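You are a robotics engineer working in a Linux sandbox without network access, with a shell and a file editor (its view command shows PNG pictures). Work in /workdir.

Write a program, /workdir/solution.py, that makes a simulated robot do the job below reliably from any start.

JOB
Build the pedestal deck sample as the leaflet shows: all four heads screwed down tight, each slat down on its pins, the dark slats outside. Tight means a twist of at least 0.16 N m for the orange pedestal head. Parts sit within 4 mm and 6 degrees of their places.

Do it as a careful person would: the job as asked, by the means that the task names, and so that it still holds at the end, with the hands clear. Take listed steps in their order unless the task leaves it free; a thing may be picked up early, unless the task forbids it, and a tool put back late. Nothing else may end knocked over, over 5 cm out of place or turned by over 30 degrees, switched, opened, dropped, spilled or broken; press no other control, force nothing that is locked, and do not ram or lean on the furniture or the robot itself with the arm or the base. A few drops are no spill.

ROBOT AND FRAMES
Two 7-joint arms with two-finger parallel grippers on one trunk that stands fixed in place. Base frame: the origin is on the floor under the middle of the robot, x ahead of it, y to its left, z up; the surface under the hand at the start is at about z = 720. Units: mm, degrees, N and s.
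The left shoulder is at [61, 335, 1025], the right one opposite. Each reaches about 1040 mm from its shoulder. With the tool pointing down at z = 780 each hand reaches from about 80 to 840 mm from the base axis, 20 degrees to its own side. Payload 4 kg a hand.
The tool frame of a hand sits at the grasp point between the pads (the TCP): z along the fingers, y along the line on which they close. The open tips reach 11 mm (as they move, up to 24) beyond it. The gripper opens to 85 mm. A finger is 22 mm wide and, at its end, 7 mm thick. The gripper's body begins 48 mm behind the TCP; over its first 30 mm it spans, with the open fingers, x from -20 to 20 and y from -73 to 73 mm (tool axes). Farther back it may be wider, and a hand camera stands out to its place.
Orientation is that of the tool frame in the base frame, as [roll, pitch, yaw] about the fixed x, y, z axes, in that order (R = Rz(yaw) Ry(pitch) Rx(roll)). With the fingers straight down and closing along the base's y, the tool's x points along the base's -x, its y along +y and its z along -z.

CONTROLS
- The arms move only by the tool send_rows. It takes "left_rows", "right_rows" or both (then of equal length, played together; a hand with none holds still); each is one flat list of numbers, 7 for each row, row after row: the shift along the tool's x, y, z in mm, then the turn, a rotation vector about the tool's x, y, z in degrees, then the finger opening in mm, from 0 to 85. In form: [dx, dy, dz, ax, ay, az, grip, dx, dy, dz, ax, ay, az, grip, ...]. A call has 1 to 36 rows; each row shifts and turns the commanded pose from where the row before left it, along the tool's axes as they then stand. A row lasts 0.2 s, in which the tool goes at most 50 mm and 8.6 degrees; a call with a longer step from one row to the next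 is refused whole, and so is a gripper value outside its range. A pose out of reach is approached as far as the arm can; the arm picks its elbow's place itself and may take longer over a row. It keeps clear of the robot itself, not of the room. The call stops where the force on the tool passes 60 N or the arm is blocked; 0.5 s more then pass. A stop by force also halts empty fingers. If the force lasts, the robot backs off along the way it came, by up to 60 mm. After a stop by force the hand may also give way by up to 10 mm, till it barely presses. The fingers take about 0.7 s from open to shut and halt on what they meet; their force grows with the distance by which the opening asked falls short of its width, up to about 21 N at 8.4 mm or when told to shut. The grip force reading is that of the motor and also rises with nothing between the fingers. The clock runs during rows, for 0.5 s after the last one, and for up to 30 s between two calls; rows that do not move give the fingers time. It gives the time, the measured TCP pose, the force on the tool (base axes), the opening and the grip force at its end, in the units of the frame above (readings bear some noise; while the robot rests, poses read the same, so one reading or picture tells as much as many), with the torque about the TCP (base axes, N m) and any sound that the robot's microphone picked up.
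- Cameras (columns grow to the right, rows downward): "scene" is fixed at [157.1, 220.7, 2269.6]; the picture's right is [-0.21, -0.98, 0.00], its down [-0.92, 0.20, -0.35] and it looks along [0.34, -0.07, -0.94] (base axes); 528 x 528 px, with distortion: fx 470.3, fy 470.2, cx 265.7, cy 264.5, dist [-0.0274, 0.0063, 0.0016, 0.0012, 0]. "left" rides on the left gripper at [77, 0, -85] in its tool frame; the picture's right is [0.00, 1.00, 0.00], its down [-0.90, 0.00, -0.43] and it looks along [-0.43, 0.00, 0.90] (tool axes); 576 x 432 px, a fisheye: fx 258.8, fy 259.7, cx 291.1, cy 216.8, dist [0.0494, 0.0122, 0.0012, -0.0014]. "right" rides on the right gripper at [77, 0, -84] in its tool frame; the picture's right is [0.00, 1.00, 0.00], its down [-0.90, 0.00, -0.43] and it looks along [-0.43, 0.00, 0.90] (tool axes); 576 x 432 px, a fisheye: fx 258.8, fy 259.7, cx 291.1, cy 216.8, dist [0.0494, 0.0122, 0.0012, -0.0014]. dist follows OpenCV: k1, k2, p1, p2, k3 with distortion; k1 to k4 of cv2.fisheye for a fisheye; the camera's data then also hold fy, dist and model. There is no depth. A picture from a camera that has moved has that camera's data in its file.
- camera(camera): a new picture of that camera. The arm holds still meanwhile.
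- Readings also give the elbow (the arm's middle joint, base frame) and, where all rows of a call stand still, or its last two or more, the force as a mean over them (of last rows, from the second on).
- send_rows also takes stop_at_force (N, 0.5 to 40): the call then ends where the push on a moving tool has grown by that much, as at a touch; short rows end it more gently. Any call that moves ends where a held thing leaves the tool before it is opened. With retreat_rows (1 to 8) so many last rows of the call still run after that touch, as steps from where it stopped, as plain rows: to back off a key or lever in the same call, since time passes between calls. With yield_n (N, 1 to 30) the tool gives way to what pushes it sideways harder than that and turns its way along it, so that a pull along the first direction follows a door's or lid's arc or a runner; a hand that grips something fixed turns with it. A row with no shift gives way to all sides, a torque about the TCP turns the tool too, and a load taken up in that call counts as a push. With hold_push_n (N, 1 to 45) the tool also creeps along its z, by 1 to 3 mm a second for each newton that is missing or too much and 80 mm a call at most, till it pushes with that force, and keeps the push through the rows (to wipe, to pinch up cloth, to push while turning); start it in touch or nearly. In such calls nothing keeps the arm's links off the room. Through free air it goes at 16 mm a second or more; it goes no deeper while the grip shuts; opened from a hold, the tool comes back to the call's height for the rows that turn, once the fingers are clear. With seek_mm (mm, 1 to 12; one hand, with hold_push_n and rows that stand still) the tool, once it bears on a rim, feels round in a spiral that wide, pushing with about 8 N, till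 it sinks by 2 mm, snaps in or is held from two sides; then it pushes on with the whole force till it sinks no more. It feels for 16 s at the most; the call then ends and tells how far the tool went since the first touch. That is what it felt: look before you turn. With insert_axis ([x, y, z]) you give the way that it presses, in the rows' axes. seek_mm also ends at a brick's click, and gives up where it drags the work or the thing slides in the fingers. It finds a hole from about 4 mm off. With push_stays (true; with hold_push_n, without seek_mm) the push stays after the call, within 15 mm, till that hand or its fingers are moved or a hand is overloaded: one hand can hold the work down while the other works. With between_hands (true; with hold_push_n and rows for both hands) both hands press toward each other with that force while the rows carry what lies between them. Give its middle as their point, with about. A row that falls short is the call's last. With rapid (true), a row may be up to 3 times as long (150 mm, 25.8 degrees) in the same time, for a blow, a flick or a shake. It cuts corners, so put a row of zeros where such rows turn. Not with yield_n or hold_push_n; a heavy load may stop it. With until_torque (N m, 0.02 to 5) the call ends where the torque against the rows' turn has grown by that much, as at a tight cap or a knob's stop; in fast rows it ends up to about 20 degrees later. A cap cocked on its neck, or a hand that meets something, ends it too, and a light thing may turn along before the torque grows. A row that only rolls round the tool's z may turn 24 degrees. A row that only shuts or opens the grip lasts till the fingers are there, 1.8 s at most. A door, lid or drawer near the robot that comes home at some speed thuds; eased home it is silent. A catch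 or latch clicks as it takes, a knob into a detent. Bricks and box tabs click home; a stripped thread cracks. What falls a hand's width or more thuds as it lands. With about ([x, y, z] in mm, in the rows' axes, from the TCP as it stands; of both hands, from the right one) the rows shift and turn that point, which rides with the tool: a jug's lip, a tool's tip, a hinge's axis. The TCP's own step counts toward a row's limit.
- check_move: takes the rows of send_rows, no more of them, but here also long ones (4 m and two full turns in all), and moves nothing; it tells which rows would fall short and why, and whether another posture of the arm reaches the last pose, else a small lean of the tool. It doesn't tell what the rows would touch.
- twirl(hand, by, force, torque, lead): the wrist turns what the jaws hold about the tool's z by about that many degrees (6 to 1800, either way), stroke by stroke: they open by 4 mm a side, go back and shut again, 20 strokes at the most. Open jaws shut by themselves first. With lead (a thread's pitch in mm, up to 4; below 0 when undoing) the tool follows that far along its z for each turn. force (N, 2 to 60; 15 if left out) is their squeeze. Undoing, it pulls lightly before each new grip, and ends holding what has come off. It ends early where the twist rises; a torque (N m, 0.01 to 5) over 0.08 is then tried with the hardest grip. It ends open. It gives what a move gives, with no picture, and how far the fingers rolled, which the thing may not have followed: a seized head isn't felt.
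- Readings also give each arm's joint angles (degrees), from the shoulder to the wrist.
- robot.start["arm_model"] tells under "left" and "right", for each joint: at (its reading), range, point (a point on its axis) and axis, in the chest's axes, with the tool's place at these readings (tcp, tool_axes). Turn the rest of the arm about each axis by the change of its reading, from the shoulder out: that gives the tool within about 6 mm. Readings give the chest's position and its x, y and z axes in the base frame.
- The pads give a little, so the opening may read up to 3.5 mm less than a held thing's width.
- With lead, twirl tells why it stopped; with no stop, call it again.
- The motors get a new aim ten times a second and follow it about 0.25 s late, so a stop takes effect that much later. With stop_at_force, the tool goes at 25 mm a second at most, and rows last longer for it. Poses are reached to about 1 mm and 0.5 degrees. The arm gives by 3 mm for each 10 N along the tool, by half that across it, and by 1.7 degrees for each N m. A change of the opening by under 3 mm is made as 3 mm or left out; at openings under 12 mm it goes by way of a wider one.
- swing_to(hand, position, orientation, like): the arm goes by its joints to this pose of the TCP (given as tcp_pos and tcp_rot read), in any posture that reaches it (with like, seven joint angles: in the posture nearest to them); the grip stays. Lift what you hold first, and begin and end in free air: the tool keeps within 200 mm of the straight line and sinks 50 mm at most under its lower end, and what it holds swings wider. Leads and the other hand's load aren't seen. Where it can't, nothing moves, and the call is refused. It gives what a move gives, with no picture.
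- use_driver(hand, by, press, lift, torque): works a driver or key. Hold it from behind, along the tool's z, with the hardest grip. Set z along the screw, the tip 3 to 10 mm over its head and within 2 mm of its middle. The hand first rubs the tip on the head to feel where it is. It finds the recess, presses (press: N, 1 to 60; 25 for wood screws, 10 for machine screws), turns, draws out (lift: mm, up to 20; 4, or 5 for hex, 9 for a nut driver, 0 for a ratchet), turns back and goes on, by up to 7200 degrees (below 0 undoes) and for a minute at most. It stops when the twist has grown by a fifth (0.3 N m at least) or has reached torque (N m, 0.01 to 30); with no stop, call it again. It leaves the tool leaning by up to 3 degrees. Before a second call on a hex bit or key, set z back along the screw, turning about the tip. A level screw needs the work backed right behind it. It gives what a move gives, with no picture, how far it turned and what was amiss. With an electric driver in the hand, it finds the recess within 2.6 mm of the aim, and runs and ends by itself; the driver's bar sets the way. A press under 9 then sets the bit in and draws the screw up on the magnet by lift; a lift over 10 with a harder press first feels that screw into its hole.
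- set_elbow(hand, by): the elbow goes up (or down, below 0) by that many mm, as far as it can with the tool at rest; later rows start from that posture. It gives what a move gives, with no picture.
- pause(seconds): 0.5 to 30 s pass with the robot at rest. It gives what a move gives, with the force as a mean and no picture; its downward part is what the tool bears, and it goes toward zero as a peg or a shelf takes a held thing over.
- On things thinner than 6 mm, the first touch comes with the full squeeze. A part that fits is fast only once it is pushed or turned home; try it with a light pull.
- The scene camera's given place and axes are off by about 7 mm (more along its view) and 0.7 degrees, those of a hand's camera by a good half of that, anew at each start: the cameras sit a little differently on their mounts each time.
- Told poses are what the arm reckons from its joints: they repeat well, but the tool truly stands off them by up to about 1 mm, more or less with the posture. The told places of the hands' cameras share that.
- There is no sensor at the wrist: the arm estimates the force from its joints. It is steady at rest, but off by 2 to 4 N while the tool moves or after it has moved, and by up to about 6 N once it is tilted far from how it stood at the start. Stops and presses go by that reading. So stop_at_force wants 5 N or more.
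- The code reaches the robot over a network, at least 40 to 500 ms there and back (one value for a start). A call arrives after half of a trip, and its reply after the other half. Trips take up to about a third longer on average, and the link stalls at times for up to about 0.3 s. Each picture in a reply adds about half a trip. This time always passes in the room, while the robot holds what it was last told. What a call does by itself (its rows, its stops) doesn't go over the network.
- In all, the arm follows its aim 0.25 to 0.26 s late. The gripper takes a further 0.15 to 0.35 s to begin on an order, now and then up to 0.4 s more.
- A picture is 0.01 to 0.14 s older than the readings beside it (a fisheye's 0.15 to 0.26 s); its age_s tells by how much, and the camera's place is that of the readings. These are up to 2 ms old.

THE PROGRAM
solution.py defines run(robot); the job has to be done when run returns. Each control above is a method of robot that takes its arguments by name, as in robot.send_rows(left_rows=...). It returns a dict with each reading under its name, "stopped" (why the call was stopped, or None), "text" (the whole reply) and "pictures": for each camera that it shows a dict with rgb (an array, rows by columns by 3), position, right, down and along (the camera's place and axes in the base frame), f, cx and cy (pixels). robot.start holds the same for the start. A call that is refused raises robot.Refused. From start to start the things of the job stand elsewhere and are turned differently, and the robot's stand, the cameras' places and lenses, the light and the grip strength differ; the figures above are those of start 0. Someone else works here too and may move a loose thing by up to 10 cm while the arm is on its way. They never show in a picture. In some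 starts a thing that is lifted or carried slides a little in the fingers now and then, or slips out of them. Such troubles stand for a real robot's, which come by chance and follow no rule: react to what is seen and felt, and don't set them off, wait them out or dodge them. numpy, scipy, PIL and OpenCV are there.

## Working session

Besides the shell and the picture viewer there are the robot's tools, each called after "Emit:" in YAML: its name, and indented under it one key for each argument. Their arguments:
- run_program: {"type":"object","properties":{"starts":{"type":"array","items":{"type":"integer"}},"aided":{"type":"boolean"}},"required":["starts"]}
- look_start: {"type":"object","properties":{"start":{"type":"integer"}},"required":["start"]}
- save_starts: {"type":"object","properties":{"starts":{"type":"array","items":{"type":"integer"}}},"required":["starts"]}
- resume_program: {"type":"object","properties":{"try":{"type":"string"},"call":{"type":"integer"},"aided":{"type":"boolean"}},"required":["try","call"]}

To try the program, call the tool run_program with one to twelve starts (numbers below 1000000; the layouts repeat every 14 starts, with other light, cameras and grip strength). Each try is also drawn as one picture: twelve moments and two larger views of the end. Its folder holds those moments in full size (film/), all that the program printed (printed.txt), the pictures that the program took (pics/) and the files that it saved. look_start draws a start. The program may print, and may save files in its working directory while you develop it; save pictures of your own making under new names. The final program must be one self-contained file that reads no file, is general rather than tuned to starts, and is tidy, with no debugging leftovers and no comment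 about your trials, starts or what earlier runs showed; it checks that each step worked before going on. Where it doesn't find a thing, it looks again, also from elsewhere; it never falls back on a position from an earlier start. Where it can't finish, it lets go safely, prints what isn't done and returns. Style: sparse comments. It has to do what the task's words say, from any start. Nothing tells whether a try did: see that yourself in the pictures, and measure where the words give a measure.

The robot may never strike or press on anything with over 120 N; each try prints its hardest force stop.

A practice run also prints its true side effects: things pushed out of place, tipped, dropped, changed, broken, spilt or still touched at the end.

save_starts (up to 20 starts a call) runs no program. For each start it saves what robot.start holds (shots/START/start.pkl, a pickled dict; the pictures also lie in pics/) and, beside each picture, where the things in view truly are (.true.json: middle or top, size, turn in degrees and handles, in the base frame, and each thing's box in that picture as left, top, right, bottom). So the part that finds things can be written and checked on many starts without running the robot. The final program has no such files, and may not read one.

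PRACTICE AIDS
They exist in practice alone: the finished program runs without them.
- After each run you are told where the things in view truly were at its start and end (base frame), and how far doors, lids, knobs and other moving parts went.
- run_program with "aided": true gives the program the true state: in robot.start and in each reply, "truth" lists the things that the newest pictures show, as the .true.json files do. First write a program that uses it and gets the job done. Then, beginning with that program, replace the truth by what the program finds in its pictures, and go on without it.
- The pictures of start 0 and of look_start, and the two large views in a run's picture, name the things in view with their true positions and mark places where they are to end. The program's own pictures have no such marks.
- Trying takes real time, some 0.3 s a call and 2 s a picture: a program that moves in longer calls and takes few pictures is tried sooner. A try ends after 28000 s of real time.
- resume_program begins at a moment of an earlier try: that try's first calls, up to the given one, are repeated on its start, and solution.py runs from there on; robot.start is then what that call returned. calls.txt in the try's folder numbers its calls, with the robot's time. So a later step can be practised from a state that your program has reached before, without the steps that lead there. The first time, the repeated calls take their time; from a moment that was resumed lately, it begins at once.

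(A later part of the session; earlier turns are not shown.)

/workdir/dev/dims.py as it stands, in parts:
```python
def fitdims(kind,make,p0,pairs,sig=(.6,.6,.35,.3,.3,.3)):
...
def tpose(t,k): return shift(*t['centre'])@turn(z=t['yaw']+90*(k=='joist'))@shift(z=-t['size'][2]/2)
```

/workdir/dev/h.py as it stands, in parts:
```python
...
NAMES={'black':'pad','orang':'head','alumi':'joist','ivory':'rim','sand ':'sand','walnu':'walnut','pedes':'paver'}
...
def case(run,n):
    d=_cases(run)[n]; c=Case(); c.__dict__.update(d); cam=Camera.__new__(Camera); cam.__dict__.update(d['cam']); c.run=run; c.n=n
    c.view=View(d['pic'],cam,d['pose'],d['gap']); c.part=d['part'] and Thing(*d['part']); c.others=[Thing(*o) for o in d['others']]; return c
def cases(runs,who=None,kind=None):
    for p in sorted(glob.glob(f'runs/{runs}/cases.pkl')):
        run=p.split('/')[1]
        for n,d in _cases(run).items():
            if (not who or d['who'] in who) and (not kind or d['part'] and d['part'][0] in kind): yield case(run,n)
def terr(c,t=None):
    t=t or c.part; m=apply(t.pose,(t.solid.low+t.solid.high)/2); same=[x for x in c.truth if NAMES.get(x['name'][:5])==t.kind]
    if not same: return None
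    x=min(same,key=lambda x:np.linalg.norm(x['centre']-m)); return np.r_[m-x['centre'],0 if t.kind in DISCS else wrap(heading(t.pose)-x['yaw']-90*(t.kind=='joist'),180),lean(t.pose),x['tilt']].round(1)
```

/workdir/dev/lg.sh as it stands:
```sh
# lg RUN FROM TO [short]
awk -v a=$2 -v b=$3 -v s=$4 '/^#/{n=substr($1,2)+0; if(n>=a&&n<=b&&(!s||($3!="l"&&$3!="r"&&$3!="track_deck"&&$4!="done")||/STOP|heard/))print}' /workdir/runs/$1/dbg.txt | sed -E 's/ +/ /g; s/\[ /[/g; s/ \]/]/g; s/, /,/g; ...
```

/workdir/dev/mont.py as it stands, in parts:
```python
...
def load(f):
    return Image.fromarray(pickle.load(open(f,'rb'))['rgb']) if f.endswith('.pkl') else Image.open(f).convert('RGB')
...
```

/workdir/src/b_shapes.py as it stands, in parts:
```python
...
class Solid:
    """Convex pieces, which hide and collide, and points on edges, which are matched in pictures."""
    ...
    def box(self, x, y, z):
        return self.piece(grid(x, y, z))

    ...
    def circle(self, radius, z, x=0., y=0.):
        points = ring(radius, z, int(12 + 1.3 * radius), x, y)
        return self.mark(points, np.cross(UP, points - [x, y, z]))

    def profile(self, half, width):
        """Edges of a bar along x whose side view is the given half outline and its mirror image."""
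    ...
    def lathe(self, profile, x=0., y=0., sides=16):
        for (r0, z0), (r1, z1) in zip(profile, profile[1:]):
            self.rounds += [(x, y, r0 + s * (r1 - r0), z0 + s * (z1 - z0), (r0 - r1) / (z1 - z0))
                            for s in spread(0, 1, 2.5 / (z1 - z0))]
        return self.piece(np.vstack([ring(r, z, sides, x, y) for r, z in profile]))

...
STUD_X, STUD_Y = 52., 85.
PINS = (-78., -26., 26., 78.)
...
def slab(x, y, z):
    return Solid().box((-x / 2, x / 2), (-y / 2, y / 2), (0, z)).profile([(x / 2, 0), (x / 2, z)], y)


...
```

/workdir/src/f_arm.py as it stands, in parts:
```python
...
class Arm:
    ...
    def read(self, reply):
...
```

View /workdir/runs/013_start0/film.png

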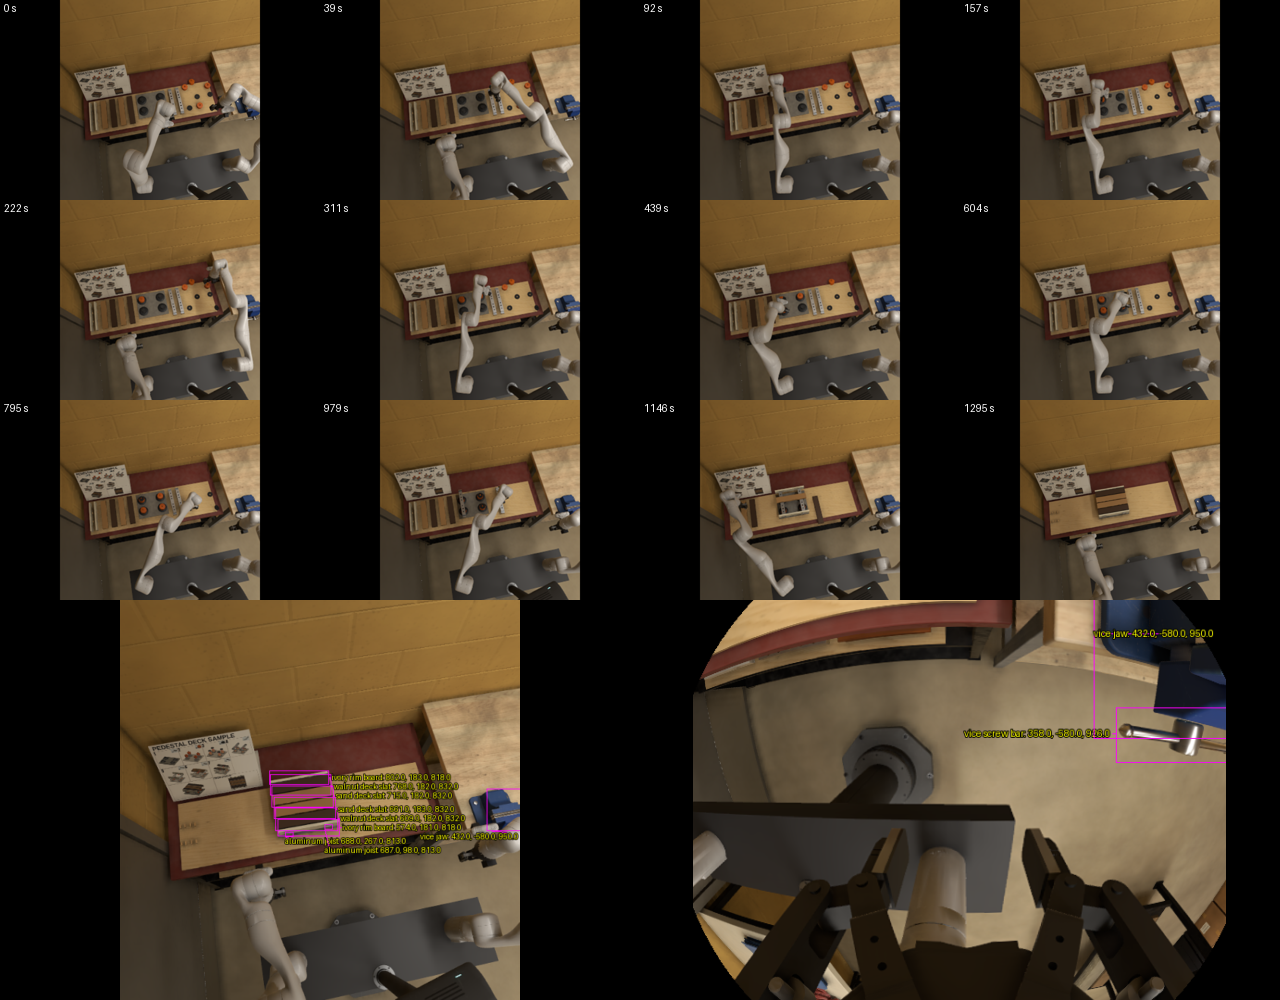

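```bash
cd /workdir; sh dev/lg.sh 013_start0 0 200 s
```

```text
#1 t995 STEP ('rim',114.0,0)
#3 t1000 still_there merit 0.85 moved [0.1 0.6 -0.1] [-0. 0. 0.1]; rim at [667.7 687.2 753.9] yaw 0.2 lean 0.3 | err [-0.3 -0.8 -0.1] yaw 0.2 tilt 0
#5 t1004 still_there merit 0.53 moved [-0.3 -0.1 -0.1] [0. 0.1 -0.1]; rim at [667.5 687. 753.8] yaw 0.1 lean 0.3 | err [-0.5 -1. -0.2] yaw 0.1 tilt 0
#9 t1013 measure_hold merit 0.84 moved [-0.1 -0.4 0.3] [0. 0. 0.1]; rim at [797.6 183.2 853.2] yaw -89.3 lean 7.2 | err [-0.4 0.2 0.2] yaw -0.3 tilt 7
#11 t1018 l 13 to [796.1 155.6 843.5] err [-0.4 0.4 15.4] 0.2 gap 12.0 F [-0.9,2.1,0.9] j [-48 19 83 72] t 0.16 STOP row 8 force
#13 t1019 measure_hold merit 0.84 moved [-0. 0. 0.2] [-0. 0. -0.]; rim at [798.4 183.1 842.9] yaw -89.8 lean 7.1 | err [-0.6 0.1 -0.1] yaw 0.2 tilt 7
#15 t1023 l 13 to [796. 155.3 843.5] err [0.2 -0.3 14.3] 0.4 gap 12.0 F [-2.2,0.7,-0.8] j [-48 20 83 72] t 0.08 STOP row 8 force
#17 t1024 measure_hold merit 0.84 moved [-0. 0.1 0.2] [0. 0.2 0.]; rim at [799.5 182.6 843.2] yaw -89.9 lean 6.8 | err [-0.5 0.6 0.2] yaw 0.1 tilt 7
#19 t1028 l 13 to [794.5 155.5 843.3] err [-0.1 0.4 15.7] 0.3 gap 12.0 F [-1.5,0.5,1.6] j [-48 19 84 72] t -0.11 STOP row 8 force
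#21 t1029 measure_hold merit 0.84 moved [0. 0. -0.] [0. -0.5 0.1]; rim at [797. 183.2 843.2] yaw -89.9 lean 7.0 | err [0. 0.2 0.2] yaw 0.1 tilt 7
#28 t1041 inspect [0.4 0.5] merit 0.87 moved [0.2 -0.3 0.4] [-1.2 -0.1 0.2]; rim at [801.3 182.8 818.1] yaw 89.9 lean 1.2 | err [-0.7 0.8 0.1] yaw -0.1 tilt 0
#28 t1041 STEP ('rim',-114.0,0)
#30 t1046 still_there merit 0.83 moved [-0.6 0.2 -0.1] [-0. 0. 0.]; rim at [667. 732.5 753.9] yaw 0.1 lean 0.1 | err [-1. -0.5 -0.1] yaw 0.1 tilt 0
#32 t1050 still_there merit 0.59 moved [0.5 -0.3 -0.1] [0. 0. -0.2]; rim at [667.5 732.2 753.8] yaw -0.1 lean 0.1 | err [-0.5 -0.8 -0.2] yaw -0.1 tilt 0
#36 t1060 measure_hold merit 0.84 moved [-0.1 -0.3 0.3] [0. 0.3 0.1]; rim at [573.2 181.1 854.] yaw -90.2 lean 0.2 | err [0.2 0.1 -1.] yaw -0.2 tilt 0
#42 t1070 inspect [0.4 0.9] merit 0.85 moved [1. -1.3 -0.] [-0.8 -0.2 -0.]; rim at [574.2 181.3 817.7] yaw 89.5 lean 0.8 | err [0.2 0.3 -0.3] yaw 0.5 tilt 0
#42 t1070 STEP ('sand',26.0,0)
#44 t1075 still_there merit 0.97 moved [0.3 0.9 0.1] [-0. 0. -0.]; walnut at [673.1 378. 739.8] yaw 0.1 lean 0.1 | err [0.1 -0. -1.2] yaw 0.1 tilt 0
#46 t1079 still_there merit 0.95 moved [0. -0.2 -0.4] [-0. 0.2 0.]; walnut at [673.1 377.8 739.4] yaw 0.1 lean 0.2 | err [0.1 -0.2 -1.6] yaw 0.1 tilt 0
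#50 t1089 measure_hold merit 0.96 moved [0. 0. -0.4] [-0.1 -0. 0.]; walnut at [594.6 -36.9 770.6] yaw 0.2 lean 0.2 | err [0.6 0.1 -1.4] yaw 0.2 tilt 0
#56 t1100 still_there merit 0.62 moved [-2. -0.2 -0.3] [-0. -0.2 -0.2]; sand at [671.6 456.9 740.1] yaw -0.0 lean 0.3 | err [-1.4 -1.1 -0.9] yaw -0.0 tilt 0
#58 t1105 still_there merit 0.54 moved [-0. -0.6 -0.1] [-0. 0. -0.]; sand at [671.6 456.3 740.1] yaw -0.0 lean 0.2 | err [-1.4 -1.7 -0.9] yaw -0.0 tilt 0
#61 t1111 !! travel a sand left the fingers
#65 t1116 take_stock 
#67 t1120 still_there merit 0.81 moved [0.4 -0.7 0.1] [-0. -0.2 -0.]; sand at [675.4 413.1 739.3] yaw 169.9 lean 0.2 | err [-0.6 -0.9 -1.7] yaw -0.1 tilt 0
#69 t1124 still_there merit 0.92 moved [0.5 0.2 -0.7] [0. -0.3 0.1]; sand at [675.9 413.3 738.6] yaw 169.9 lean 0.4 | err [-0.1 -0.7 -2.4] yaw -0.1 tilt 0
#73 t1132 measure_hold merit 0.95 moved [-0. 0.4 0.9] [-0.1 -0.2 0.1]; sand at [713.5 182.7 863.8] yaw -90.2 lean 0.2 | err [-0.5 -0.3 -1.2] yaw -0.2 tilt 0
#79 t1142 inspect [-0.5 1.4] merit 0.95 moved [1.5 -0.4 -2.4] [-0.9 -1. -0.1]; sand at [714.9 182.5 829.1] yaw 89.6 lean 1.4 | err [0.9 0.5 -2.9] yaw 0.6 tilt 0
#79 t1142 STEP ('sand',-26.0,0)
#81 t1146 still_there merit 0.70 moved [-0.2 -0.5 0.5] [0. 0.4 0.1]; sand at [672.7 616.7 740.1] yaw 0.2 lean 0.4 | err [-0.3 -1.3 -0.9] yaw 0.2 tilt 0
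#83 t1150 still_there merit 0.50 moved [0.2 0.1 -0.1] [-0. 0. -0.1]; sand at [672.8 616.8 740.] yaw 0.1 lean 0.4 | err [-0.2 -1.2 -1.] yaw 0.1 tilt 0
#87 t1160 measure_hold merit 0.94 moved [-0.4 -0.6 -1.9] [-0.1 0.2 -0.3]; sand at [661.4 181.3 860.3] yaw -90.6 lean 0.2 | err [-0.6 -0.7 -2.7] yaw 0.4 tilt 1
#93 t1170 inspect [-0.7 0.6] merit 0.95 moved [-0.3 0.3 -1.8] [-1. -0.8 -0.2]; sand at [661.1 182.7 829.3] yaw 89.7 lean 1.3 | err [0.1 0.7 -2.7] yaw 0.7 tilt 0
#93 t1170 STEP ('walnut',78.0,0)
#95 t1174 still_there merit 0.97 moved [-0.5 1.3 -0.] [-0. -0.1 0.]; walnut at [673. 537.7 739.5] yaw 0.1 lean 0.2 | err [0. -0.3 -1.5] yaw 0.1 tilt 0
#97 t1178 still_there merit 0.88 moved [0. 0.2 -0.1] [-0. 0.1 0.]; walnut at [673. 537.9 739.4] yaw 0.2 lean 0.1 | err [0. -0.1 -1.6] yaw 0.2 tilt 0
#101 t1187 measure_hold merit 0.91 moved [0.4 -0.2 1.4] [-0.1 0.1 0.1]; walnut at [762.2 184.5 864.2] yaw 89.6 lean 1.1 | err [0.2 -0.5 0.2] yaw 0.6 tilt 1
#107 t1196 inspect [16.4 1.7] merit 0.84 moved [-1.5 -1.8 4.1] [-7.5 -2.3 0.1]; walnut at [763. 181.7 835.3] yaw 90.2 lean 7.8 | err [-5. -0.3 3.3] yaw 1.2 tilt 0
#113 t1212 inspect [0.4 2.1] merit 0.93 moved [1.8 -0.3 -0.7] [0.3 0.6 -0.3]; walnut at [767. 182.8 830.8] yaw 89.5 lean 0.6 | err [-1. 0.8 -1.2] yaw 0.5 tilt 0
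#113 t1212 STEP ('walnut',-78.0,0)
#115 t1217 still_there merit 0.97 moved [-0.6 -0.4 -0.3] [0. 0. -0.]; walnut at [593.8 -37.3 739.9] yaw 0.2 lean 0.2 | err [-0.2 -0.3 -1.1] yaw 0.2 tilt 0
#117 t1221 still_there merit 0.96 moved [0.5 0.2 -0.4] [-0. 0.1 0.]; walnut at [594.3 -37.1 739.5] yaw 0.2 lean 0.3 | err [0.3 -0.1 -1.5] yaw 0.2 tilt 0
#121 t1230 measure_hold merit 0.96 moved [0.1 -0. -0.5] [-0.1 -0.2 -0.]; walnut at [609.3 181.3 862.3] yaw -89.6 lean 0.5 | err [0.3 0.3 -1.7] yaw 0.4 tilt 0
#127 t1238 inspect [8. 3.2] merit 0.88 moved [-1.4 0.6 4.4] [-2.4 2.5 -1.]; walnut at [607.6 183.6 835.3] yaw 88.9 lean 3.5 | err [-1.4 1.6 3.3] yaw -1.1 tilt 0
#133 t1250 inspect [6.8 3.] merit 0.77 moved [-1.3 1.7 3.] [-1.7 2.7 -1.]; walnut at [608. 185.3 834.] yaw 89.0 lean 3.2 | err [-1. 3.3 2.] yaw -1.0 tilt 0
#135 t1258 l 23 to [607.7 185.8 859.4] err [0. -0.3 6.] 0.2 gap 0.0 F [-0.9,0.5,1.8] j [-38 74 66 54] t 0.12 STOP row 23 force
#139 t1263 inspect [7.7 3.2] merit 0.74 moved [-1.6 2.2 3.2] [-1.7 3. -1.1]; walnut at [607.9 185.5 834.3] yaw 88.8 lean 3.5 | err [-1.1 3.5 2.3] yaw -1.2 tilt 0
#139 t1263 !! fit_part a walnut does not sit right
#143 t1270 take_stock 
#145 t1275 take_stock 
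#145 t1275 !! fit_part no way was found to take a walnut
#145 t1275 !! fit_part no way was found to take a walnut
#145 t1275 !! fit_part no way was found to take a walnut
#145 t1275 !! fit_part no way was found to take a walnut
#145 t1275 !! fit_part no way was found to take a walnut
#145 t1275 !! fit_part no way was found to take a walnut
#145 t1275 !! fit_part no way was found to take a walnut
```

```bash
cd /workdir; for d in runs/009* runs/010* runs/012* runs/013*; do echo $d $(stat -c %y $d/solution.py $d/rec.pkl $d/film.png $d/calls.txt| cut -c12-19) $(tail -1 $d/calls.txt); done; cat /tmp/rp.log; ps aux | grep rp.py | head -2; cat dev/dims.py; (time python3 dev/rp.py 013_start0) 2>&1 | tail -5
```

```text
runs/009_start15 10:21:50 10:23:12 00:00:00 00:00:00 26 42.3 s send_rows
runs/009_start17 10:21:04 10:22:27 00:00:00 00:00:00 26 40.8 s send_rows
runs/009_start19 10:21:48 10:23:10 00:00:00 00:00:00 26 43.1 s send_rows
runs/009_start20 10:21:49 10:23:14 00:00:00 00:00:00 26 45.5 s send_rows
runs/009_start23 10:21:06 10:22:31 00:00:00 00:00:00 26 40.0 s send_rows
runs/009_start24 10:21:06 10:22:37 00:00:00 00:00:00 26 44.9 s send_rows
runs/009_start25 10:21:05 10:22:36 00:00:00 00:00:00 26 43.1 s send_rows
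runs/009_start26 10:21:50 10:23:13 00:00:00 00:00:00 26 44.0 s send_rows
runs/010_start0 10:37:33 11:14:05 00:00:00 00:00:00 377 831.8 s send_rows
runs/010_start1 10:37:33 10:46:38 00:00:00 00:00:00 142 275.1 s send_rows
runs/010_start12 10:37:33 11:06:43 00:00:00 00:00:00 296 582.5 s send_rows
runs/010_start13 10:37:33 10:48:02 00:00:00 00:00:00 152 340.0 s send_rows
runs/012_start0 11:26:02 12:35:34 00:00:00 00:00:00 610 1665.9 s send_rows
runs/012_start1 11:26:00 12:11:49 00:00:00 00:00:00 408 968.1 s send_rows
runs/012_start12 11:26:02 12:12:04 00:00:00 00:00:00 427 1015.0 s send_rows
runs/012_start13 11:26:02 12:22:40 00:00:00 00:00:00 446 1280.9 s send_rows
runs/013_start0 12:39:22 13:27:49 00:00:00 00:00:00 541 1295.3 s send_rows
012_start1 77
012_start12 89
012_start13 91
012_start0 161
agent     3727  0.0  0.0   4320  2656 ?        S    13:29   0:00 grep rp.py
def fitdims(kind,make,p0,pairs,sig=(.6,.6,.35,.3,.3,.3)):
    # pairs: (true pose, view); solves the shape's numbers with a small free pose for each view
    p=np.array(p0,float)
    for it in range(4):
        H=np.eye(len(p))*1e-2; g=np.zeros(len(p)); S=make(*p); Ss=[make(*(p+.02*e)) for e in np.eye(len(p))]; X=[]; sup=[]
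        for T,v,*oth in pairs:
            oth=oth[0] if oth else []
            t=Thing(kind,T); t.solid=S; x=align([t],[v],sig,oth,reaches=(5,3,2.5)); X.append(x); o=Outline(t,v,oth,3); r=o.misses(); w=o.weights/(1+(r/1.)**2); sup.append(edge_support(t,[v],oth).min())
            if len(r)<10: continue
            eye=apply(inv(t.pose),v.pose[:3,3]); allp=S.edges(eye)[0]; pts=o.points; J=[]
            for S2 in Ss:
                q=S2.edges(eye)[0]; o.points=q[cKDTree(q).query(pts)[1]]; d=(o.misses()-r)/.02; J.append(d*(np.abs(d)<8))
            o.points=pts; base=t.pose
            for e in np.eye(6): t.pose=base@nudge(.01*e); J.append((o.misses()-r)/.01)
            J=np.array(J); n=len(p); A=(J*w)@J.T; b=J@(w*r); pr=(1.2/np.array(sig))**2; A[n:,n:]+=np.diag(pr); b[n:]+=pr*x
            K=A[:n,n:]@np.linalg.inv(A[n:,n:]); H+=A[:n,:n]-K@A[n:,:n]; g+=b[:n]-K@b[n:]
        print(kind,len(pairs),p,'pose',np.mean(X,0),'sup',np.mean(sup).round(2)); p=p-np.linalg.solve(H,g)
    print(p,'+-',np.sqrt(np.diag(np.linalg.inv(H))))
def tpose(t,k): return shift(*t['centre'])@turn(z=t['yaw']+90*(k=='joist'))@shift(z=-t['size'][2]/2)
013_start0 40

real	0m29.836s
user	0m29.259s
sys	0m0.332s
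```

```bash
cd /workdir; cat dev/mont.py; cat > /tmp/a.py <<'E'
exec(open('dev/h.py').read())
ims=[]
for n in (56,73,79,107,121,127):
    c=case('013_start0',n); print(n,c.who,terr(c)); ims.append(np.asarray(c.pic['rgb']))
cv2.imwrite('/tmp/m.png',np.vstack([np.hstack(ims[:3]),np.hstack(ims[3:])])[...,::-1])
print([ (t['name'],t['size']) for t in c.truth])
E
python3 /tmp/a.py
```

```text
import sys,pickle
from PIL import Image
def load(f):
    return Image.fromarray(pickle.load(open(f,'rb'))['rgb']) if f.endswith('.pkl') else Image.open(f).convert('RGB')
def mont(out,files,cols=2,scale=1.5,rot=False,crop=None):
    ims=[load(f) if isinstance(f,str) else Image.fromarray(f) for f in files]
    if crop: ims=[i.crop(crop) for i in ims]
    if rot: ims=[i.rotate(180) for i in ims]
    ims=[i.resize((int(i.width*scale),int(i.height*scale)),Image.LANCZOS) for i in ims]
    w=max(i.width for i in ims);h=max(i.height for i in ims)
    m=Image.new('RGB',(w*min(cols,len(ims)),h*((len(ims)+cols-1)//cols)))
    for k,i in enumerate(ims): m.paste(i,(k%cols*w,k//cols*h))
    m.save(out)
56 pick [ 0.7 -0.9 -0.6  0.2  0.1  0. ]
73 insert [-0.4 -0.7 -2.1 -0.3  0.   0. ]
79 inspect [-0.1  0.6 -0.   0.8  0.2  0. ]
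107 inspect [-1.5  1.9  8.8  1.1  1.1  0. ]
121 insert [ 0.2  0.3 -1.3  0.4  0.3  0. ]
127 inspect [ 0.1  0.3  6.5 -0.1  0.2  0. ]
[('black joist pad', [48.0, 48.0, 8.0]), ('black joist pad', [48.0, 48.0, 8.0]), ('black joist pad', [48.0, 48.0, 8.0]), ('black joist pad', [48.0, 48.0, 8.0]), ('aluminum joist', [30.0, 254.0, 38.0]), ('ivory rim board', [260.0, 12.0, 47.0]), ('aluminum joist', [30.0, 254.0, 38.0]), ('ivory rim board', [260.0, 12.0, 47.0]), ('walnut deck slat', [260.0, 48.0, 20.0]), ('sand deck slat', [260.0, 48.0, 20.0]), ('sand deck slat', [260.0, 48.0, 20.0]), ('walnut deck slat', [260.0, 48.0, 20.0]), ('orange pedestal head', [54.0, 54.0, 52.0]), ('orange pedestal head', [54.0, 54.0, 52.0]), ('orange pedestal head', [54.0, 54.0, 52.0]), ('orange pedestal head', [54.0, 54.0, 52.0])]
```

View /tmp/m.png

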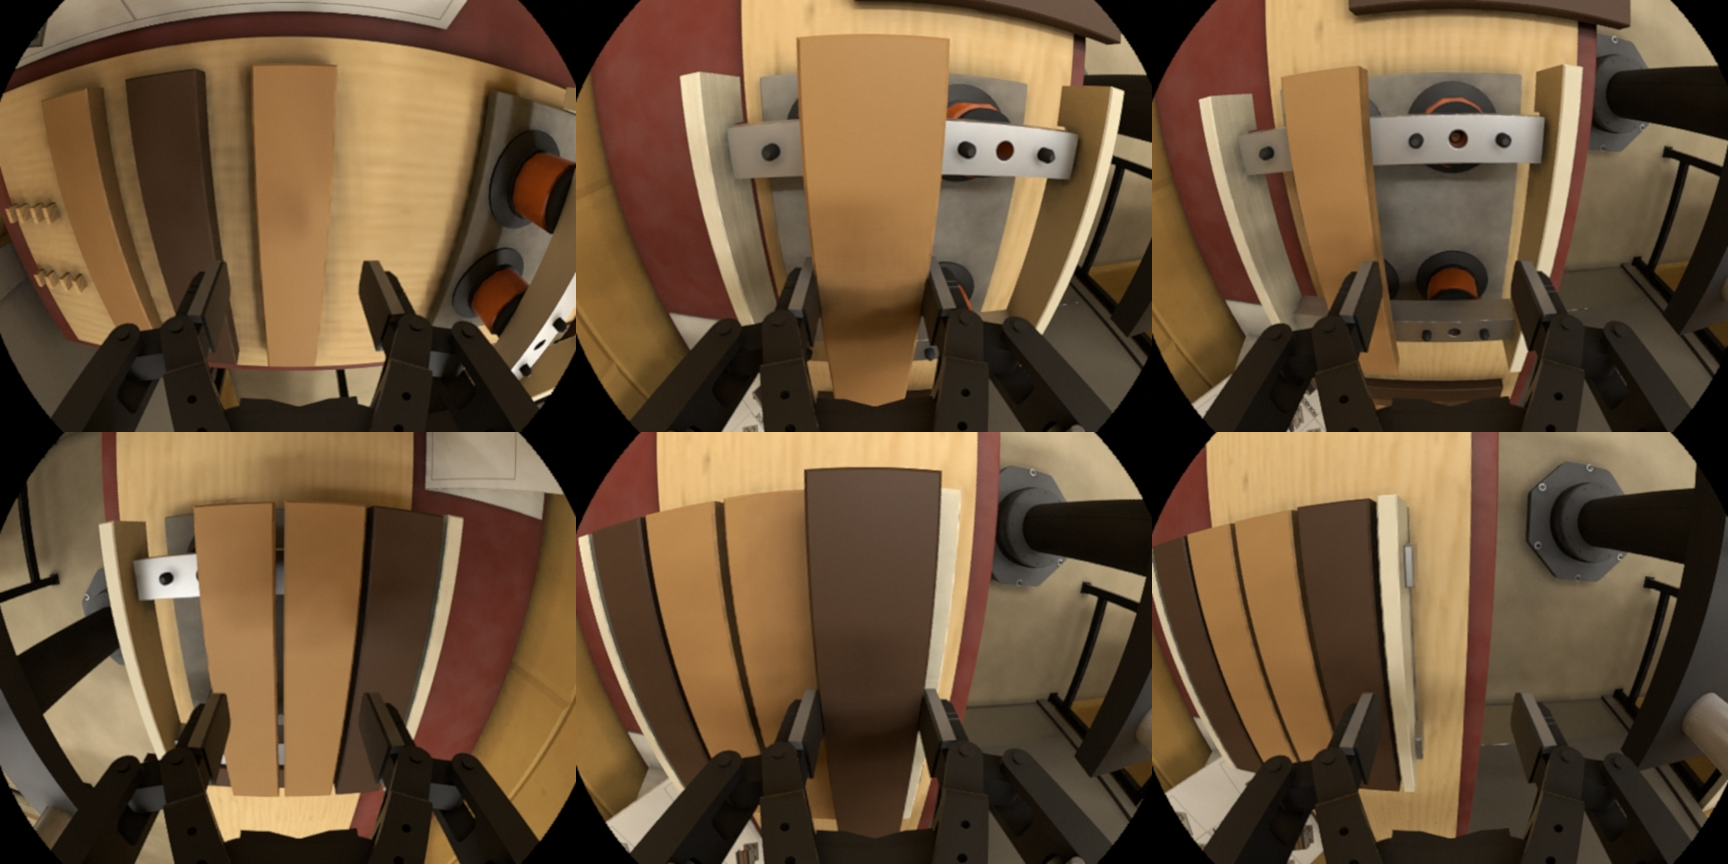

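```bash
cd /workdir; cat > /tmp/a.py <<'E'
exec(open('dev/h.py').read()); exec(open('dev/dims.py').read())
def pairs(kinds,runs,who=('pick','inspect','set_down','insert')):
    out=[]
    for c in cases(runs,who,kinds):
        k=c.part.kind; m=c.part.middle
        same=[x for x in c.truth if NAMES.get(x['name'][:5])==k]
        if not same: continue
        x=min(same,key=lambda x:np.linalg.norm(x['centre']-m))
        if x['tilt']>1 or np.linalg.norm(x['centre']-m)>15 or (k=='walnut' and c.who=='inspect'): continue
        out.append((tpose(x,k),c.view,[] if c.held else c.others))
    return out
def slat(L,W,H): return Solid().box((-130,130),(-W/2,W/2),(0,H-.01)).profile([(L/2,0),(L/2,H)],W)
for k in ('sand','walnut'): fitdims(k,lambda L,W:slab(L,W,19.5),(260,48),pairs((k,),'013*'))
def pad(r,h,q): return Solid().lathe([(r,0),(r,h)],sides=24).circle(r,0).circle(r,h).circle(q,0).circle(q,h)
fitdims('pad',pad,(24,8,5.7),pairs(('pad',),'012*')[::2])
def rim(L,W,H):
    s = Solid().box((-L, L), (-W/2, W/2), (12.5, H))
    for x in ((-L, -101), (-69, 69), (101, L)): s.box(x, (-W/2, W/2), (0, H))
    return s.profile([(69, 0), (69, 12.5), (101, 12.5), (101, 0), (L, 0), (L, H)], W)
fitdims('rim',lambda L,W:rim(L,W,47),(130,12),pairs(('rim',),'013*'))
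def joist(L,W,H,q):
    s = Solid().box((-L, L), (-W/2, W/2), (0, 13)).box((-107, 107), (-W/2, W/2), (0, H))
    for side in (-1, 1):
        s.box((side * 121, side * L), (-W/2, W/2), (0, H)).circle(q, 0, side * STUD_X).circle(q, H, side * STUD_X)
    for x in PINS:
        s.lathe([(4, H), (4, 34), (1.5, 38)], x, sides=8).circle(4, H, x)
    return s.profile([(L, 0), (L, H), (121, H), (121, 13), (107, 13), (107, H)], W)
fitdims('joist',joist,(127,30,28,5.75),pairs(('joist',),'012*'))
E
python3 /tmp/a.py
```

```text
sand 10 [260.  48.] pose [-0.46 -0.42 -0.25  0.03  0.13  0.  ] sup 0.75
sand 10 [259.01  47.14] pose [-0.08 -0.52 -0.04  0.04  0.03  0.11] sup 0.89
sand 10 [258.99  46.95] pose [-0.09 -0.55  0.02  0.05 -0.03  0.13] sup 0.89
sand 10 [259.    46.91] pose [-0.1  -0.55  0.04  0.05 -0.04  0.13] sup 0.9
[259.    46.91] +- [0.28 0.08]
walnut 9 [260.  48.] pose [-0.05 -0.01 -0.29 -0.01  0.09  0.2 ] sup 0.94
walnut 9 [259.44  47.65] pose [ 0.16 -0.01 -0.08 -0.01 -0.    0.2 ] sup 0.94
walnut 9 [259.44  47.62] pose [ 0.15 -0.01 -0.07 -0.01 -0.01  0.19] sup 0.93
walnut 9 [259.44  47.61] pose [ 0.15 -0.01 -0.06 -0.01 -0.01  0.19] sup 0.93
[259.44  47.62] +- [0.3  0.08]
pad 44 [24.   8.   5.7] pose [ 0.06 -0.13 -0.12 -0.   -0.01  0.  ] sup 0.82
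pad 44 [23.94  7.59  5.61] pose [ 0.05 -0.13  0.02  0.   -0.01  0.  ] sup 0.85
pad 44 [23.93  7.55  5.59] pose [ 0.05 -0.13  0.04  0.   -0.01  0.  ] sup 0.86
pad 44 [23.92  7.54  5.59] pose [ 0.05 -0.13  0.05  0.   -0.01  0.  ] sup 0.86
[23.92  7.55  5.59] +- [0.03 0.08 0.02]
rim 7 [130.  12.] pose [-0.42 -0.25 -0.1   0.13  0.02  0.07] sup 0.77
rim 7 [129.54  11.71] pose [-0.09 -0.33 -0.07  0.13  0.03  0.03] sup 0.84
rim 7 [129.44  11.5 ] pose [-0.01 -0.35 -0.04  0.13  0.02  0.05] sup 0.85
rim 7 [129.42  11.45] pose [ 0.01 -0.35 -0.03  0.12  0.01  0.05] sup 0.85
[129.41  11.43] +- [0.19 0.06]
joist 33 [127.    30.    28.     5.75] pose [-0.33 -0.61 -0.12  0.07  0.07 -0.02] sup 0.66
joist 33 [127.14  30.11  27.7    5.89] pose [-0.42 -0.61 -0.09  0.07  0.09 -0.02] sup 0.71
joist 33 [127.19  30.17  27.48   5.95] pose [-0.46 -0.61 -0.07  0.07  0.11 -0.02] sup 0.73
joist 33 [127.05  30.2   27.35   5.98] pose [-0.48 -0.61 -0.04  0.07  0.12 -0.02] sup 0.73
[126.93  30.22  27.3    5.98] +- [0.06 0.03 0.06 0.02]
```

```bash
cd /workdir; grep -h "measure_hold" runs/01[023]*/dbg.txt | python3 -c "
import sys,re
import numpy as np
for l in sys.stdin:
    m=re.findall(r'\[([^\]]*)\]',l)
    if len(m)<2: print(l.strip()); continue
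    a,b=[np.array(x.split(),float) for x in m[:2]]
    if np.abs(a).max()>2.5 or np.abs(b).max()>2.5: print(re.sub(' +',' ',l.strip())[:170])
"; grep -B1 -h "left the fingers" runs/01[023]*/dbg.txt | sed -E 's/ +/ /g' | cut -c1-120; python3 -c "
import pickle
s=pickle.load(open('shots/0/start.pkl','rb')); print(s['arm_model']['left']['range'])"
```

```text
#34 t75 !! measure_hold a head does not sit in the fingers as it did
#50 t106 measure_hold merit 0.52 moved [ 13.9 -13.7 4.6] [ 0.1 -16.4 0. ]; head at [748.7 258.2 828.3] yaw -44.9 lean 16.5 | err [ 9.7 -7.8 14.3] yaw 0.0 tilt 3
#52 t109 measure_hold merit 0.47 moved [-13. 11.8 -11.3] [-0.1 0.1 0. ]; head at [726.5 278.2 801.4] yaw -45.0 lean 0.3 | err [-0.5 0.2 -1.6] yaw 0.0 tilt 1
#120 t269 !! measure_hold a head does not sit in the fingers as it did
#138 t311 !! measure_hold a head does not sit in the fingers as it did
#156 t354 !! measure_hold a head does not sit in the fingers as it did
#282 t598 measure_hold merit 0.83 moved [ 0.1 -0.2 -5.4] [ 0.2 -1.4 0. ]; head at [ 667.6 -144.6 781.4] yaw 15.1 lean 1.6 | err [-0.4 -0.6 -1.6] yaw 0.0 tilt 0
#343 t744 measure_hold merit 0.44 moved [ 18.4 -10.4 5.1] [ -0. -20.7 0.1]; head at [642.5 260.2 827.6] yaw -29.7 lean 20.8 | err [10.5 -4.8 1.6] yaw 0.0 tilt 0
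#345 t747 !! measure_hold a head does not sit in the fingers as it did
#34 t72 !! measure_hold a head does not sit in the fingers as it did
#50 t103 !! measure_hold a head does not sit in the fingers as it did
#66 t134 !! measure_hold a head does not sit in the fingers as it did
#83 t164 measure_hold merit 0.56 moved [ 0.3 0.2 -10.7] [0. 8.9 0. ]; head at [794.8 264.9 815.3] yaw -45.0 lean 9.0 | err [ 1.8 -2.1 1.3] yaw 0.0 tilt 5
#85 t166 measure_hold merit 0.64 moved [ 11. -11.6 -4.6] [-0.1 -1.1 -0.1]; head at [801.5 258.1 808.2] yaw -45.1 lean 1.1 | err [ 12.5 -12.9 -2.8] yaw 0.0 tilt 10
#87 t169 measure_hold merit 0.56 moved [ 5.7 -6.3 -1.2] [-0. 3.9 -0.2]; head at [797.8 262.7 810.6] yaw -45.4 lean 3.8 | err [ 19.8 -21.3 -4.4] yaw 0.0 tilt 9
#104 t197 !! measure_hold a head does not sit in the fingers as it did
#120 t227 !! measure_hold a head does not sit in the fingers as it did
#136 t258 !! measure_hold a head does not sit in the fingers as it did
#40 t87 !! measure_hold a head does not sit in the fingers as it did
#34 t85 !! measure_hold a head does not sit in the fingers as it did
#50 t120 !! measure_hold a head does not sit in the fingers as it did
#66 t154 !! measure_hold a head does not sit in the fingers as it did
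#82 t188 !! measure_hold a head does not sit in the fingers as it did
#98 t222 !! measure_hold a head does not sit in the fingers as it did
#114 t256 !! measure_hold a head does not sit in the fingers as it did
#130 t290 !! measure_hold a head does not sit in the fingers as it did
#146 t324 !! measure_hold a head does not sit in the fingers as it did
#217 t602 measure_hold merit 0.83 moved [-1.4 0.8 -2.5] [-0. -4.4 -0. ]; head at [634.4 100. 823.1] yaw -29.6 lean 4.4 | err [0.4 0. 0.1] yaw 0.0 tilt 4
#386 t982 measure_hold merit 0.75 moved [ 0.1 0. -4. ] [-0. 0.3 0.2]; joist at [687.9 97.7 844.2] yaw 0.0 lean 0.5 | err [-0.1 0.7 -0.8] yaw 0.0 tilt 0
#301 t764 measure_hold merit 0.67 moved [-0.5 0.6 -1.9] [ 0. 5.4 -0. ]; pad at [789.5 98.6 832.8] yaw -45.3 lean 5.3 | err [ 0.5 1.6 -2.2] yaw 0.0 tilt 1
#303 t766 measure_hold merit 0.71 moved [ 0.1 -0.1 0.8] [-0. -5.5 -0. ]; pad at [790.6 97.7 821.8] yaw -44.8 lean 5.5 | err [ 0.6 0.7 -1.2] yaw 0.0 tilt 6
#386 t1084 measure_hold merit 0.83 moved [-0.2 0.2 1.2] [ 0. 3.2 -0.2]; rim at [793.4 182.6 840.3] yaw -88.5 lean 6.6 | err [-0.6 -1.4 0.3] yaw 0.5 tilt 6
#392 t1094 !! measure_hold a rim does not sit in the fingers as it did
#407 t1151 measure_hold merit 0.76 moved [ 0.1 -5.7 -3.3] [-0. 3.4 -0.2]; rim at [744.2 174.3 850.8] yaw -86.2 lean 3.7 | err [ 0.2 -6.7 -4.2] yaw -0.2 tilt 0
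#295 t627 l 12 to [ 666. -142.3 798.4] err [-0.1 -0.6 0. ] 0.2 gap 0.0 F [-0.7, 1.3, -0.1] j [16 40 59 -4]
#295 t627 !! travel a head left the fingers
--
#292 t798 l 2 to [ 597.2 -145.1 753.9] err [-0.2 -0.5 0.7] 0.3 gap 46.0 F [-0.4, 1.1, 2.6] j [-27 45 62 -25] t 0.01
#293 t799 !! pick a pad left the fingers
--
#155 t385 pick done
#156 t388 !! travel a head left the fingers
--
#256 t709 pick done
#257 t713 !! travel a pad left the fingers
--
#392 t1094 !! measure_hold a rim does not sit in the fingers as it did
#393 t1099 !! travel a rim left the fingers
--
#60 t1109 pick done
#61 t1111 !! travel a sand left the fingers
[[-175.0, 175.0], [-126.0, 126.0], [-175.0, 175.0], [2.0, 145.0], [-175.0, 175.0], [-117.0, 117.0], [-175.0, 175.0]]
```

```bash
cd /workdir; sh dev/lg.sh 012_start0 273 300; sh dev/lg.sh 012_start1 295 312
```

```text
#273 t757 track_deck [688.5 183. 730.8] 0.17
#273 t757 inspect [-1.1 0.2] merit 0.77 moved [0.3 0.5 -1.1] [-0.8 -0.4 0.]; pad at [740.1 268.4 788.7] yaw 0.2 lean 0.9 | err [0.1 0.4 -1.3] yaw 0.0 tilt 0
#273 t757 fit_part done
#273 t757 STEP ('pad',52.0,-85.0)
#274 t762 l 12 to [300. 369.9 1014.9] err [-0.9 -1.5 0.5] 0.4 gap 64.0 F [-1.8,0.2,-0.2] j [-18 118 68 13] t -0.03
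#275 t766 r 12 to [684. -242. 817.5] err [-0.6 1.4 -0.7] 0.1 gap 64.0 F [1.0,-1.2,0.2] j [-24 60 66 -20] t -0.05
#276 t766 still_there merit 0.91 moved [0. -0.1 -0.1] [-0. -0. 0.]; pad at [684.1 -242.1 734.1] yaw 0.0 lean 0.0 | err [0.1 -0.1 -0.9] yaw 0.0 tilt 0
#277 t770 r 15 to [684.1 -242.1 752.5] err [-1.1 0.5 -0.7] 0.1 gap 64.0 F [0.6,-1.6,-0.6] j [-23 62 60 -22] t -0.13
#278 t770 still_there merit 0.93 moved [-0.5 -0.1 0.1] [0. 0. 0.]; pad at [683.6 -242.2 734.1] yaw 0.0 lean 0.0 | err [-0.4 -0.2 -0.9] yaw 0.0 tilt 0
#279 t772 r 2 to [684.1 -242.1 752.5] err [-0.4 0.5 -0.] 0.1 gap 46.0 F [0.7,-1.4,-0.5] j [-23 62 60 -22] t -0.04
#280 t774 r 5 to [683.7 -241.6 768.5] err [-0.2 0.2 -0.4] 0.0 gap 46.0 F [-0.6,-1.0,-0.7] j [-23 62 61 -21] t -0.05
#280 t774 pick done
#281 t777 r 10 to [594.5 -144.2 783.2] err [-1. -0. -0.9] 0.1 gap 46.0 F [0.3,-0.8,-0.2] j [-23 79 53 -36] t -0.11
#282 t777 measure_hold merit 0.86 moved [-0.4 -0. -1.1] [-0. 0.6 0.]; pad at [593.1 -144.2 762.8] yaw 0.1 lean 0.6 | err [-0.9 -0.2 -2.2] yaw 0.0 tilt 0
#283 t779 r 7 to [594.6 -144.2 758.3] err [-1.1 0.1 -0.3] 0.2 gap 46.0 F [1.0,-0.3,-0.6] j [-22 80 49 -36] t 0.0
#284 t781 r 5 to [594.6 -144.2 753.8] err [-0.4 0.1 0.1] 0.2 gap 46.0 F [1.0,0.0,-0.1] j [-22 80 49 -36] t 0.07
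#285 t782 r 2 to [594.6 -144.2 753.8] err [-0.5 0.1 0.1] 0.2 gap 64.0 F [1.0,0.0,0.1] j [-22 80 49 -36] t 0.09
#286 t784 r 4 to [594.1 -144. 808.9] err [-0.7 0.2 0.4] 0.1 gap 64.0 F [1.1,-0.8,-0.9] j [-23 79 55 -35] t -0.16
#286 t784 set_down done
#287 t787 r 11 to [300. -370.1 1014.9] err [-1.1 0.4 -0.7] 0.3 gap 64.0 F [0.8,-0.6,-0.1] j [-23 118 68 15] t -0.03
#288 t791 l 15 to [596.5 -145.3 818.9] err [-0.3 -0.1 -0.4] 0.4 gap 64.0 F [-1.6,1.4,0.1] j [-28 42 70 -24] t 0.01
#289 t791 still_there merit 0.87 moved [0.8 0.4 -0.2] [-0. -0. 0.]; pad at [594.7 -143.7 734.2] yaw 0.1 lean 0.2 | err [-0.3 0.3 -0.8] yaw 0.0 tilt 0
#290 t795 l 15 to [597.2 -145.1 753.9] err [-0.4 -0.4 0.] 0.3 gap 63.6 F [-1.1,1.3,-0.3] j [-27 45 63 -25] t 0.17
#291 t795 still_there merit 0.93 moved [-0.1 -0.1 -0.1] [0. 0. -0.]; pad at [594.6 -143.8 734.] yaw 0.1 lean 0.2 | err [-0.4 0.2 -1.] yaw 0.0 tilt 0
#292 t798 l 2 to [597.2 -145.1 753.9] err [-0.2 -0.5 0.7] 0.3 gap 46.0 F [-0.4,1.1,2.6] j [-27 45 62 -25] t 0.01
#293 t799 !! pick a pad left the fingers
#294 t801 l 5 to [572.7 -125.9 930.3] err [0. -0. 0.3] 0.1 gap 0.0 F [0.4,0.0,0.0] j [-30 27 92 -7] t 0.05
#296 t804 l 10 to [595.1 -114.9 930.1] err [-0.1 -0. -0.] 0.3 gap 0.0 F [0.2,1.8,0.6] j [-39 28 91 63] t 0.1
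#297 t804 take_stock 
#297 t804 search done
#298 t808 l 10 to [596. -146.6 818.8] err [-0.2 0.2 -0.4] 0.3 gap 64.3 F [-0.8,1.1,0.5] j [-29 43 68 -8] t 0.18
#299 t808 still_there merit 0.85 moved [0.2 0.1 -0.2] [-0. -0. 0.]; pad at [594.3 -144.5 734.2] yaw 0.0 lean 0.0 | err [0.3 0.5 -0.8] yaw 0.0 tilt 0
#300 t812 l 15 to [596.2 -146.5 753.8] err [0.1 0.6 0.5] 0.2 gap 64.3 F [-1.6,1.5,0.1] j [-27 46 62 -9] t 0.09
#295 t752 still_there merit 0.82 moved [1.7 1.2 0.1] [0. -0. 0.]; pad at [647.5 -142. 734.6] yaw 44.8 lean 0.4 | err [1.5 1. -0.4] yaw 0.0 tilt 0
#296 t756 l 16 to [647.9 -142.5 755.9] err [-0. -0.3 0.9] 0.4 gap 63.9 F [1.5,1.3,1.0] j [-18 46 52 -2] t -0.16
#297 t756 still_there merit 0.89 moved [-0.4 -0.3 0.4] [0. -0. 0.]; pad at [647.1 -142.3 735.] yaw 44.8 lean 0.4 | err [1.1 0.7 -0.] yaw 0.0 tilt 0
#298 t759 l 2 to [647.9 -142.5 755.9] err [0.1 0. 1.4] 0.3 gap 45.5 F [0.9,0.5,-0.3] j [-18 46 52 -1] t -0.13
#299 t760 l 5 to [648. -142.5 773.3] err [0.5 0.2 1.2] 0.0 gap 45.5 F [0.1,0.9,-3.0] j [-18 46 54 -1] t -0.18
#299 t760 pick done
#300 t764 l 14 to [790.8 97.5 856.6] err [-0.7 0.3 0.5] 0.3 gap 45.5 F [0.7,-0.3,-1.1] j [-24 32 69 26] t -0.01
#301 t764 measure_hold merit 0.67 moved [-0.5 0.6 -1.9] [0. 5.4 -0.]; pad at [789.5 98.6 832.8] yaw -45.3 lean 5.3 | err [0.5 1.6 -2.2] yaw 0.0 tilt 1
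#301 t764 track_deck [738.3 183.1 732.2] -0.07
#302 t766 l 4 to [789.3 98.9 844.5] err [0.5 -0.5 0.9] 0.3 gap 45.5 F [0.2,0.3,-1.2] j [-26 45 56 25] t -0.08
#303 t766 measure_hold merit 0.71 moved [0.1 -0.1 0.8] [-0. -5.5 -0.]; pad at [790.6 97.7 821.8] yaw -44.8 lean 5.5 | err [0.6 0.7 -1.2] yaw 0.0 tilt 6
#303 t766 track_deck [738.7 183. 732.3] -0.09
#304 t768 l 2 to [791.4 97. 843.8] err [0.5 -0.3 0.6] 0.3 gap 45.5 F [1.5,0.9,-3.3] j [-21 32 68 26] t -0.15
#305 t768 measure_hold merit 0.74 moved [0. -0. 0.1] [-0. 0.5 -0.]; pad at [791.2 97.5 821.] yaw -44.8 lean 0.4 | err [0.2 1.5 -2.] yaw 0.0 tilt 1
#305 t768 track_deck [738.5 182.8 732.3] -0.08
#306 t769 l 2 to [790.9 97. 843.8] err [-0.1 0.5 1.] 0.3 gap 45.5 F [1.7,0.8,-2.8] j [-21 34 66 26] t -0.14
#307 t772 l 17 to [790.9 97. 815.3] err [0.1 0.2 16.4] 0.3 gap 45.5 F [0.3,1.0,-0.9] j [-21 35 65 26] t -0.05 STOP row 10 force
#308 t773 l 2 to [791. 97.2 831.7] err [0. 0. 0.1] 0.0 gap 63.9 F [1.0,0.5,-0.8] j [-21 35 65 26] t -0.05
#309 t775 l 4 to [791. 97.2 886.8] err [-0.1 -0.9 0.7] 0.1 gap 63.9 F [0.2,0.6,-1.6] j [-21 29 73 26] t -0.16
#309 t775 insert done
#310 t775 track_deck [738.6 183.1 732.4] -0.08
#310 t775 inspect [-0.8 0.7] merit 0.85 moved [-0.6 0.9 -0.8] [1.1 0.4 -0.]; pad at [789.8 98.6 790.6] yaw -0.1 lean 1.1 | err [0.8 0.6 0.6] yaw 0.0 tilt 0
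#310 t775 fit_part done
#310 t775 STEP ('pad',-52.0,85.0)
#311 t780 l 14 to [299.9 370.2 1014.5] err [0.7 0.6 0.8] 0.4 gap 63.9 F [1.5,2.1,-0.7] j [-9 118 68 12] t -0.02
#312 t783 r 14 to [832. -277.5 820.9] err [-0.6 1.5 -1.5] 0.4 gap 63.9 F [0.0,-0.6,-0.3] j [3 35 63 -3] t -0.01
```

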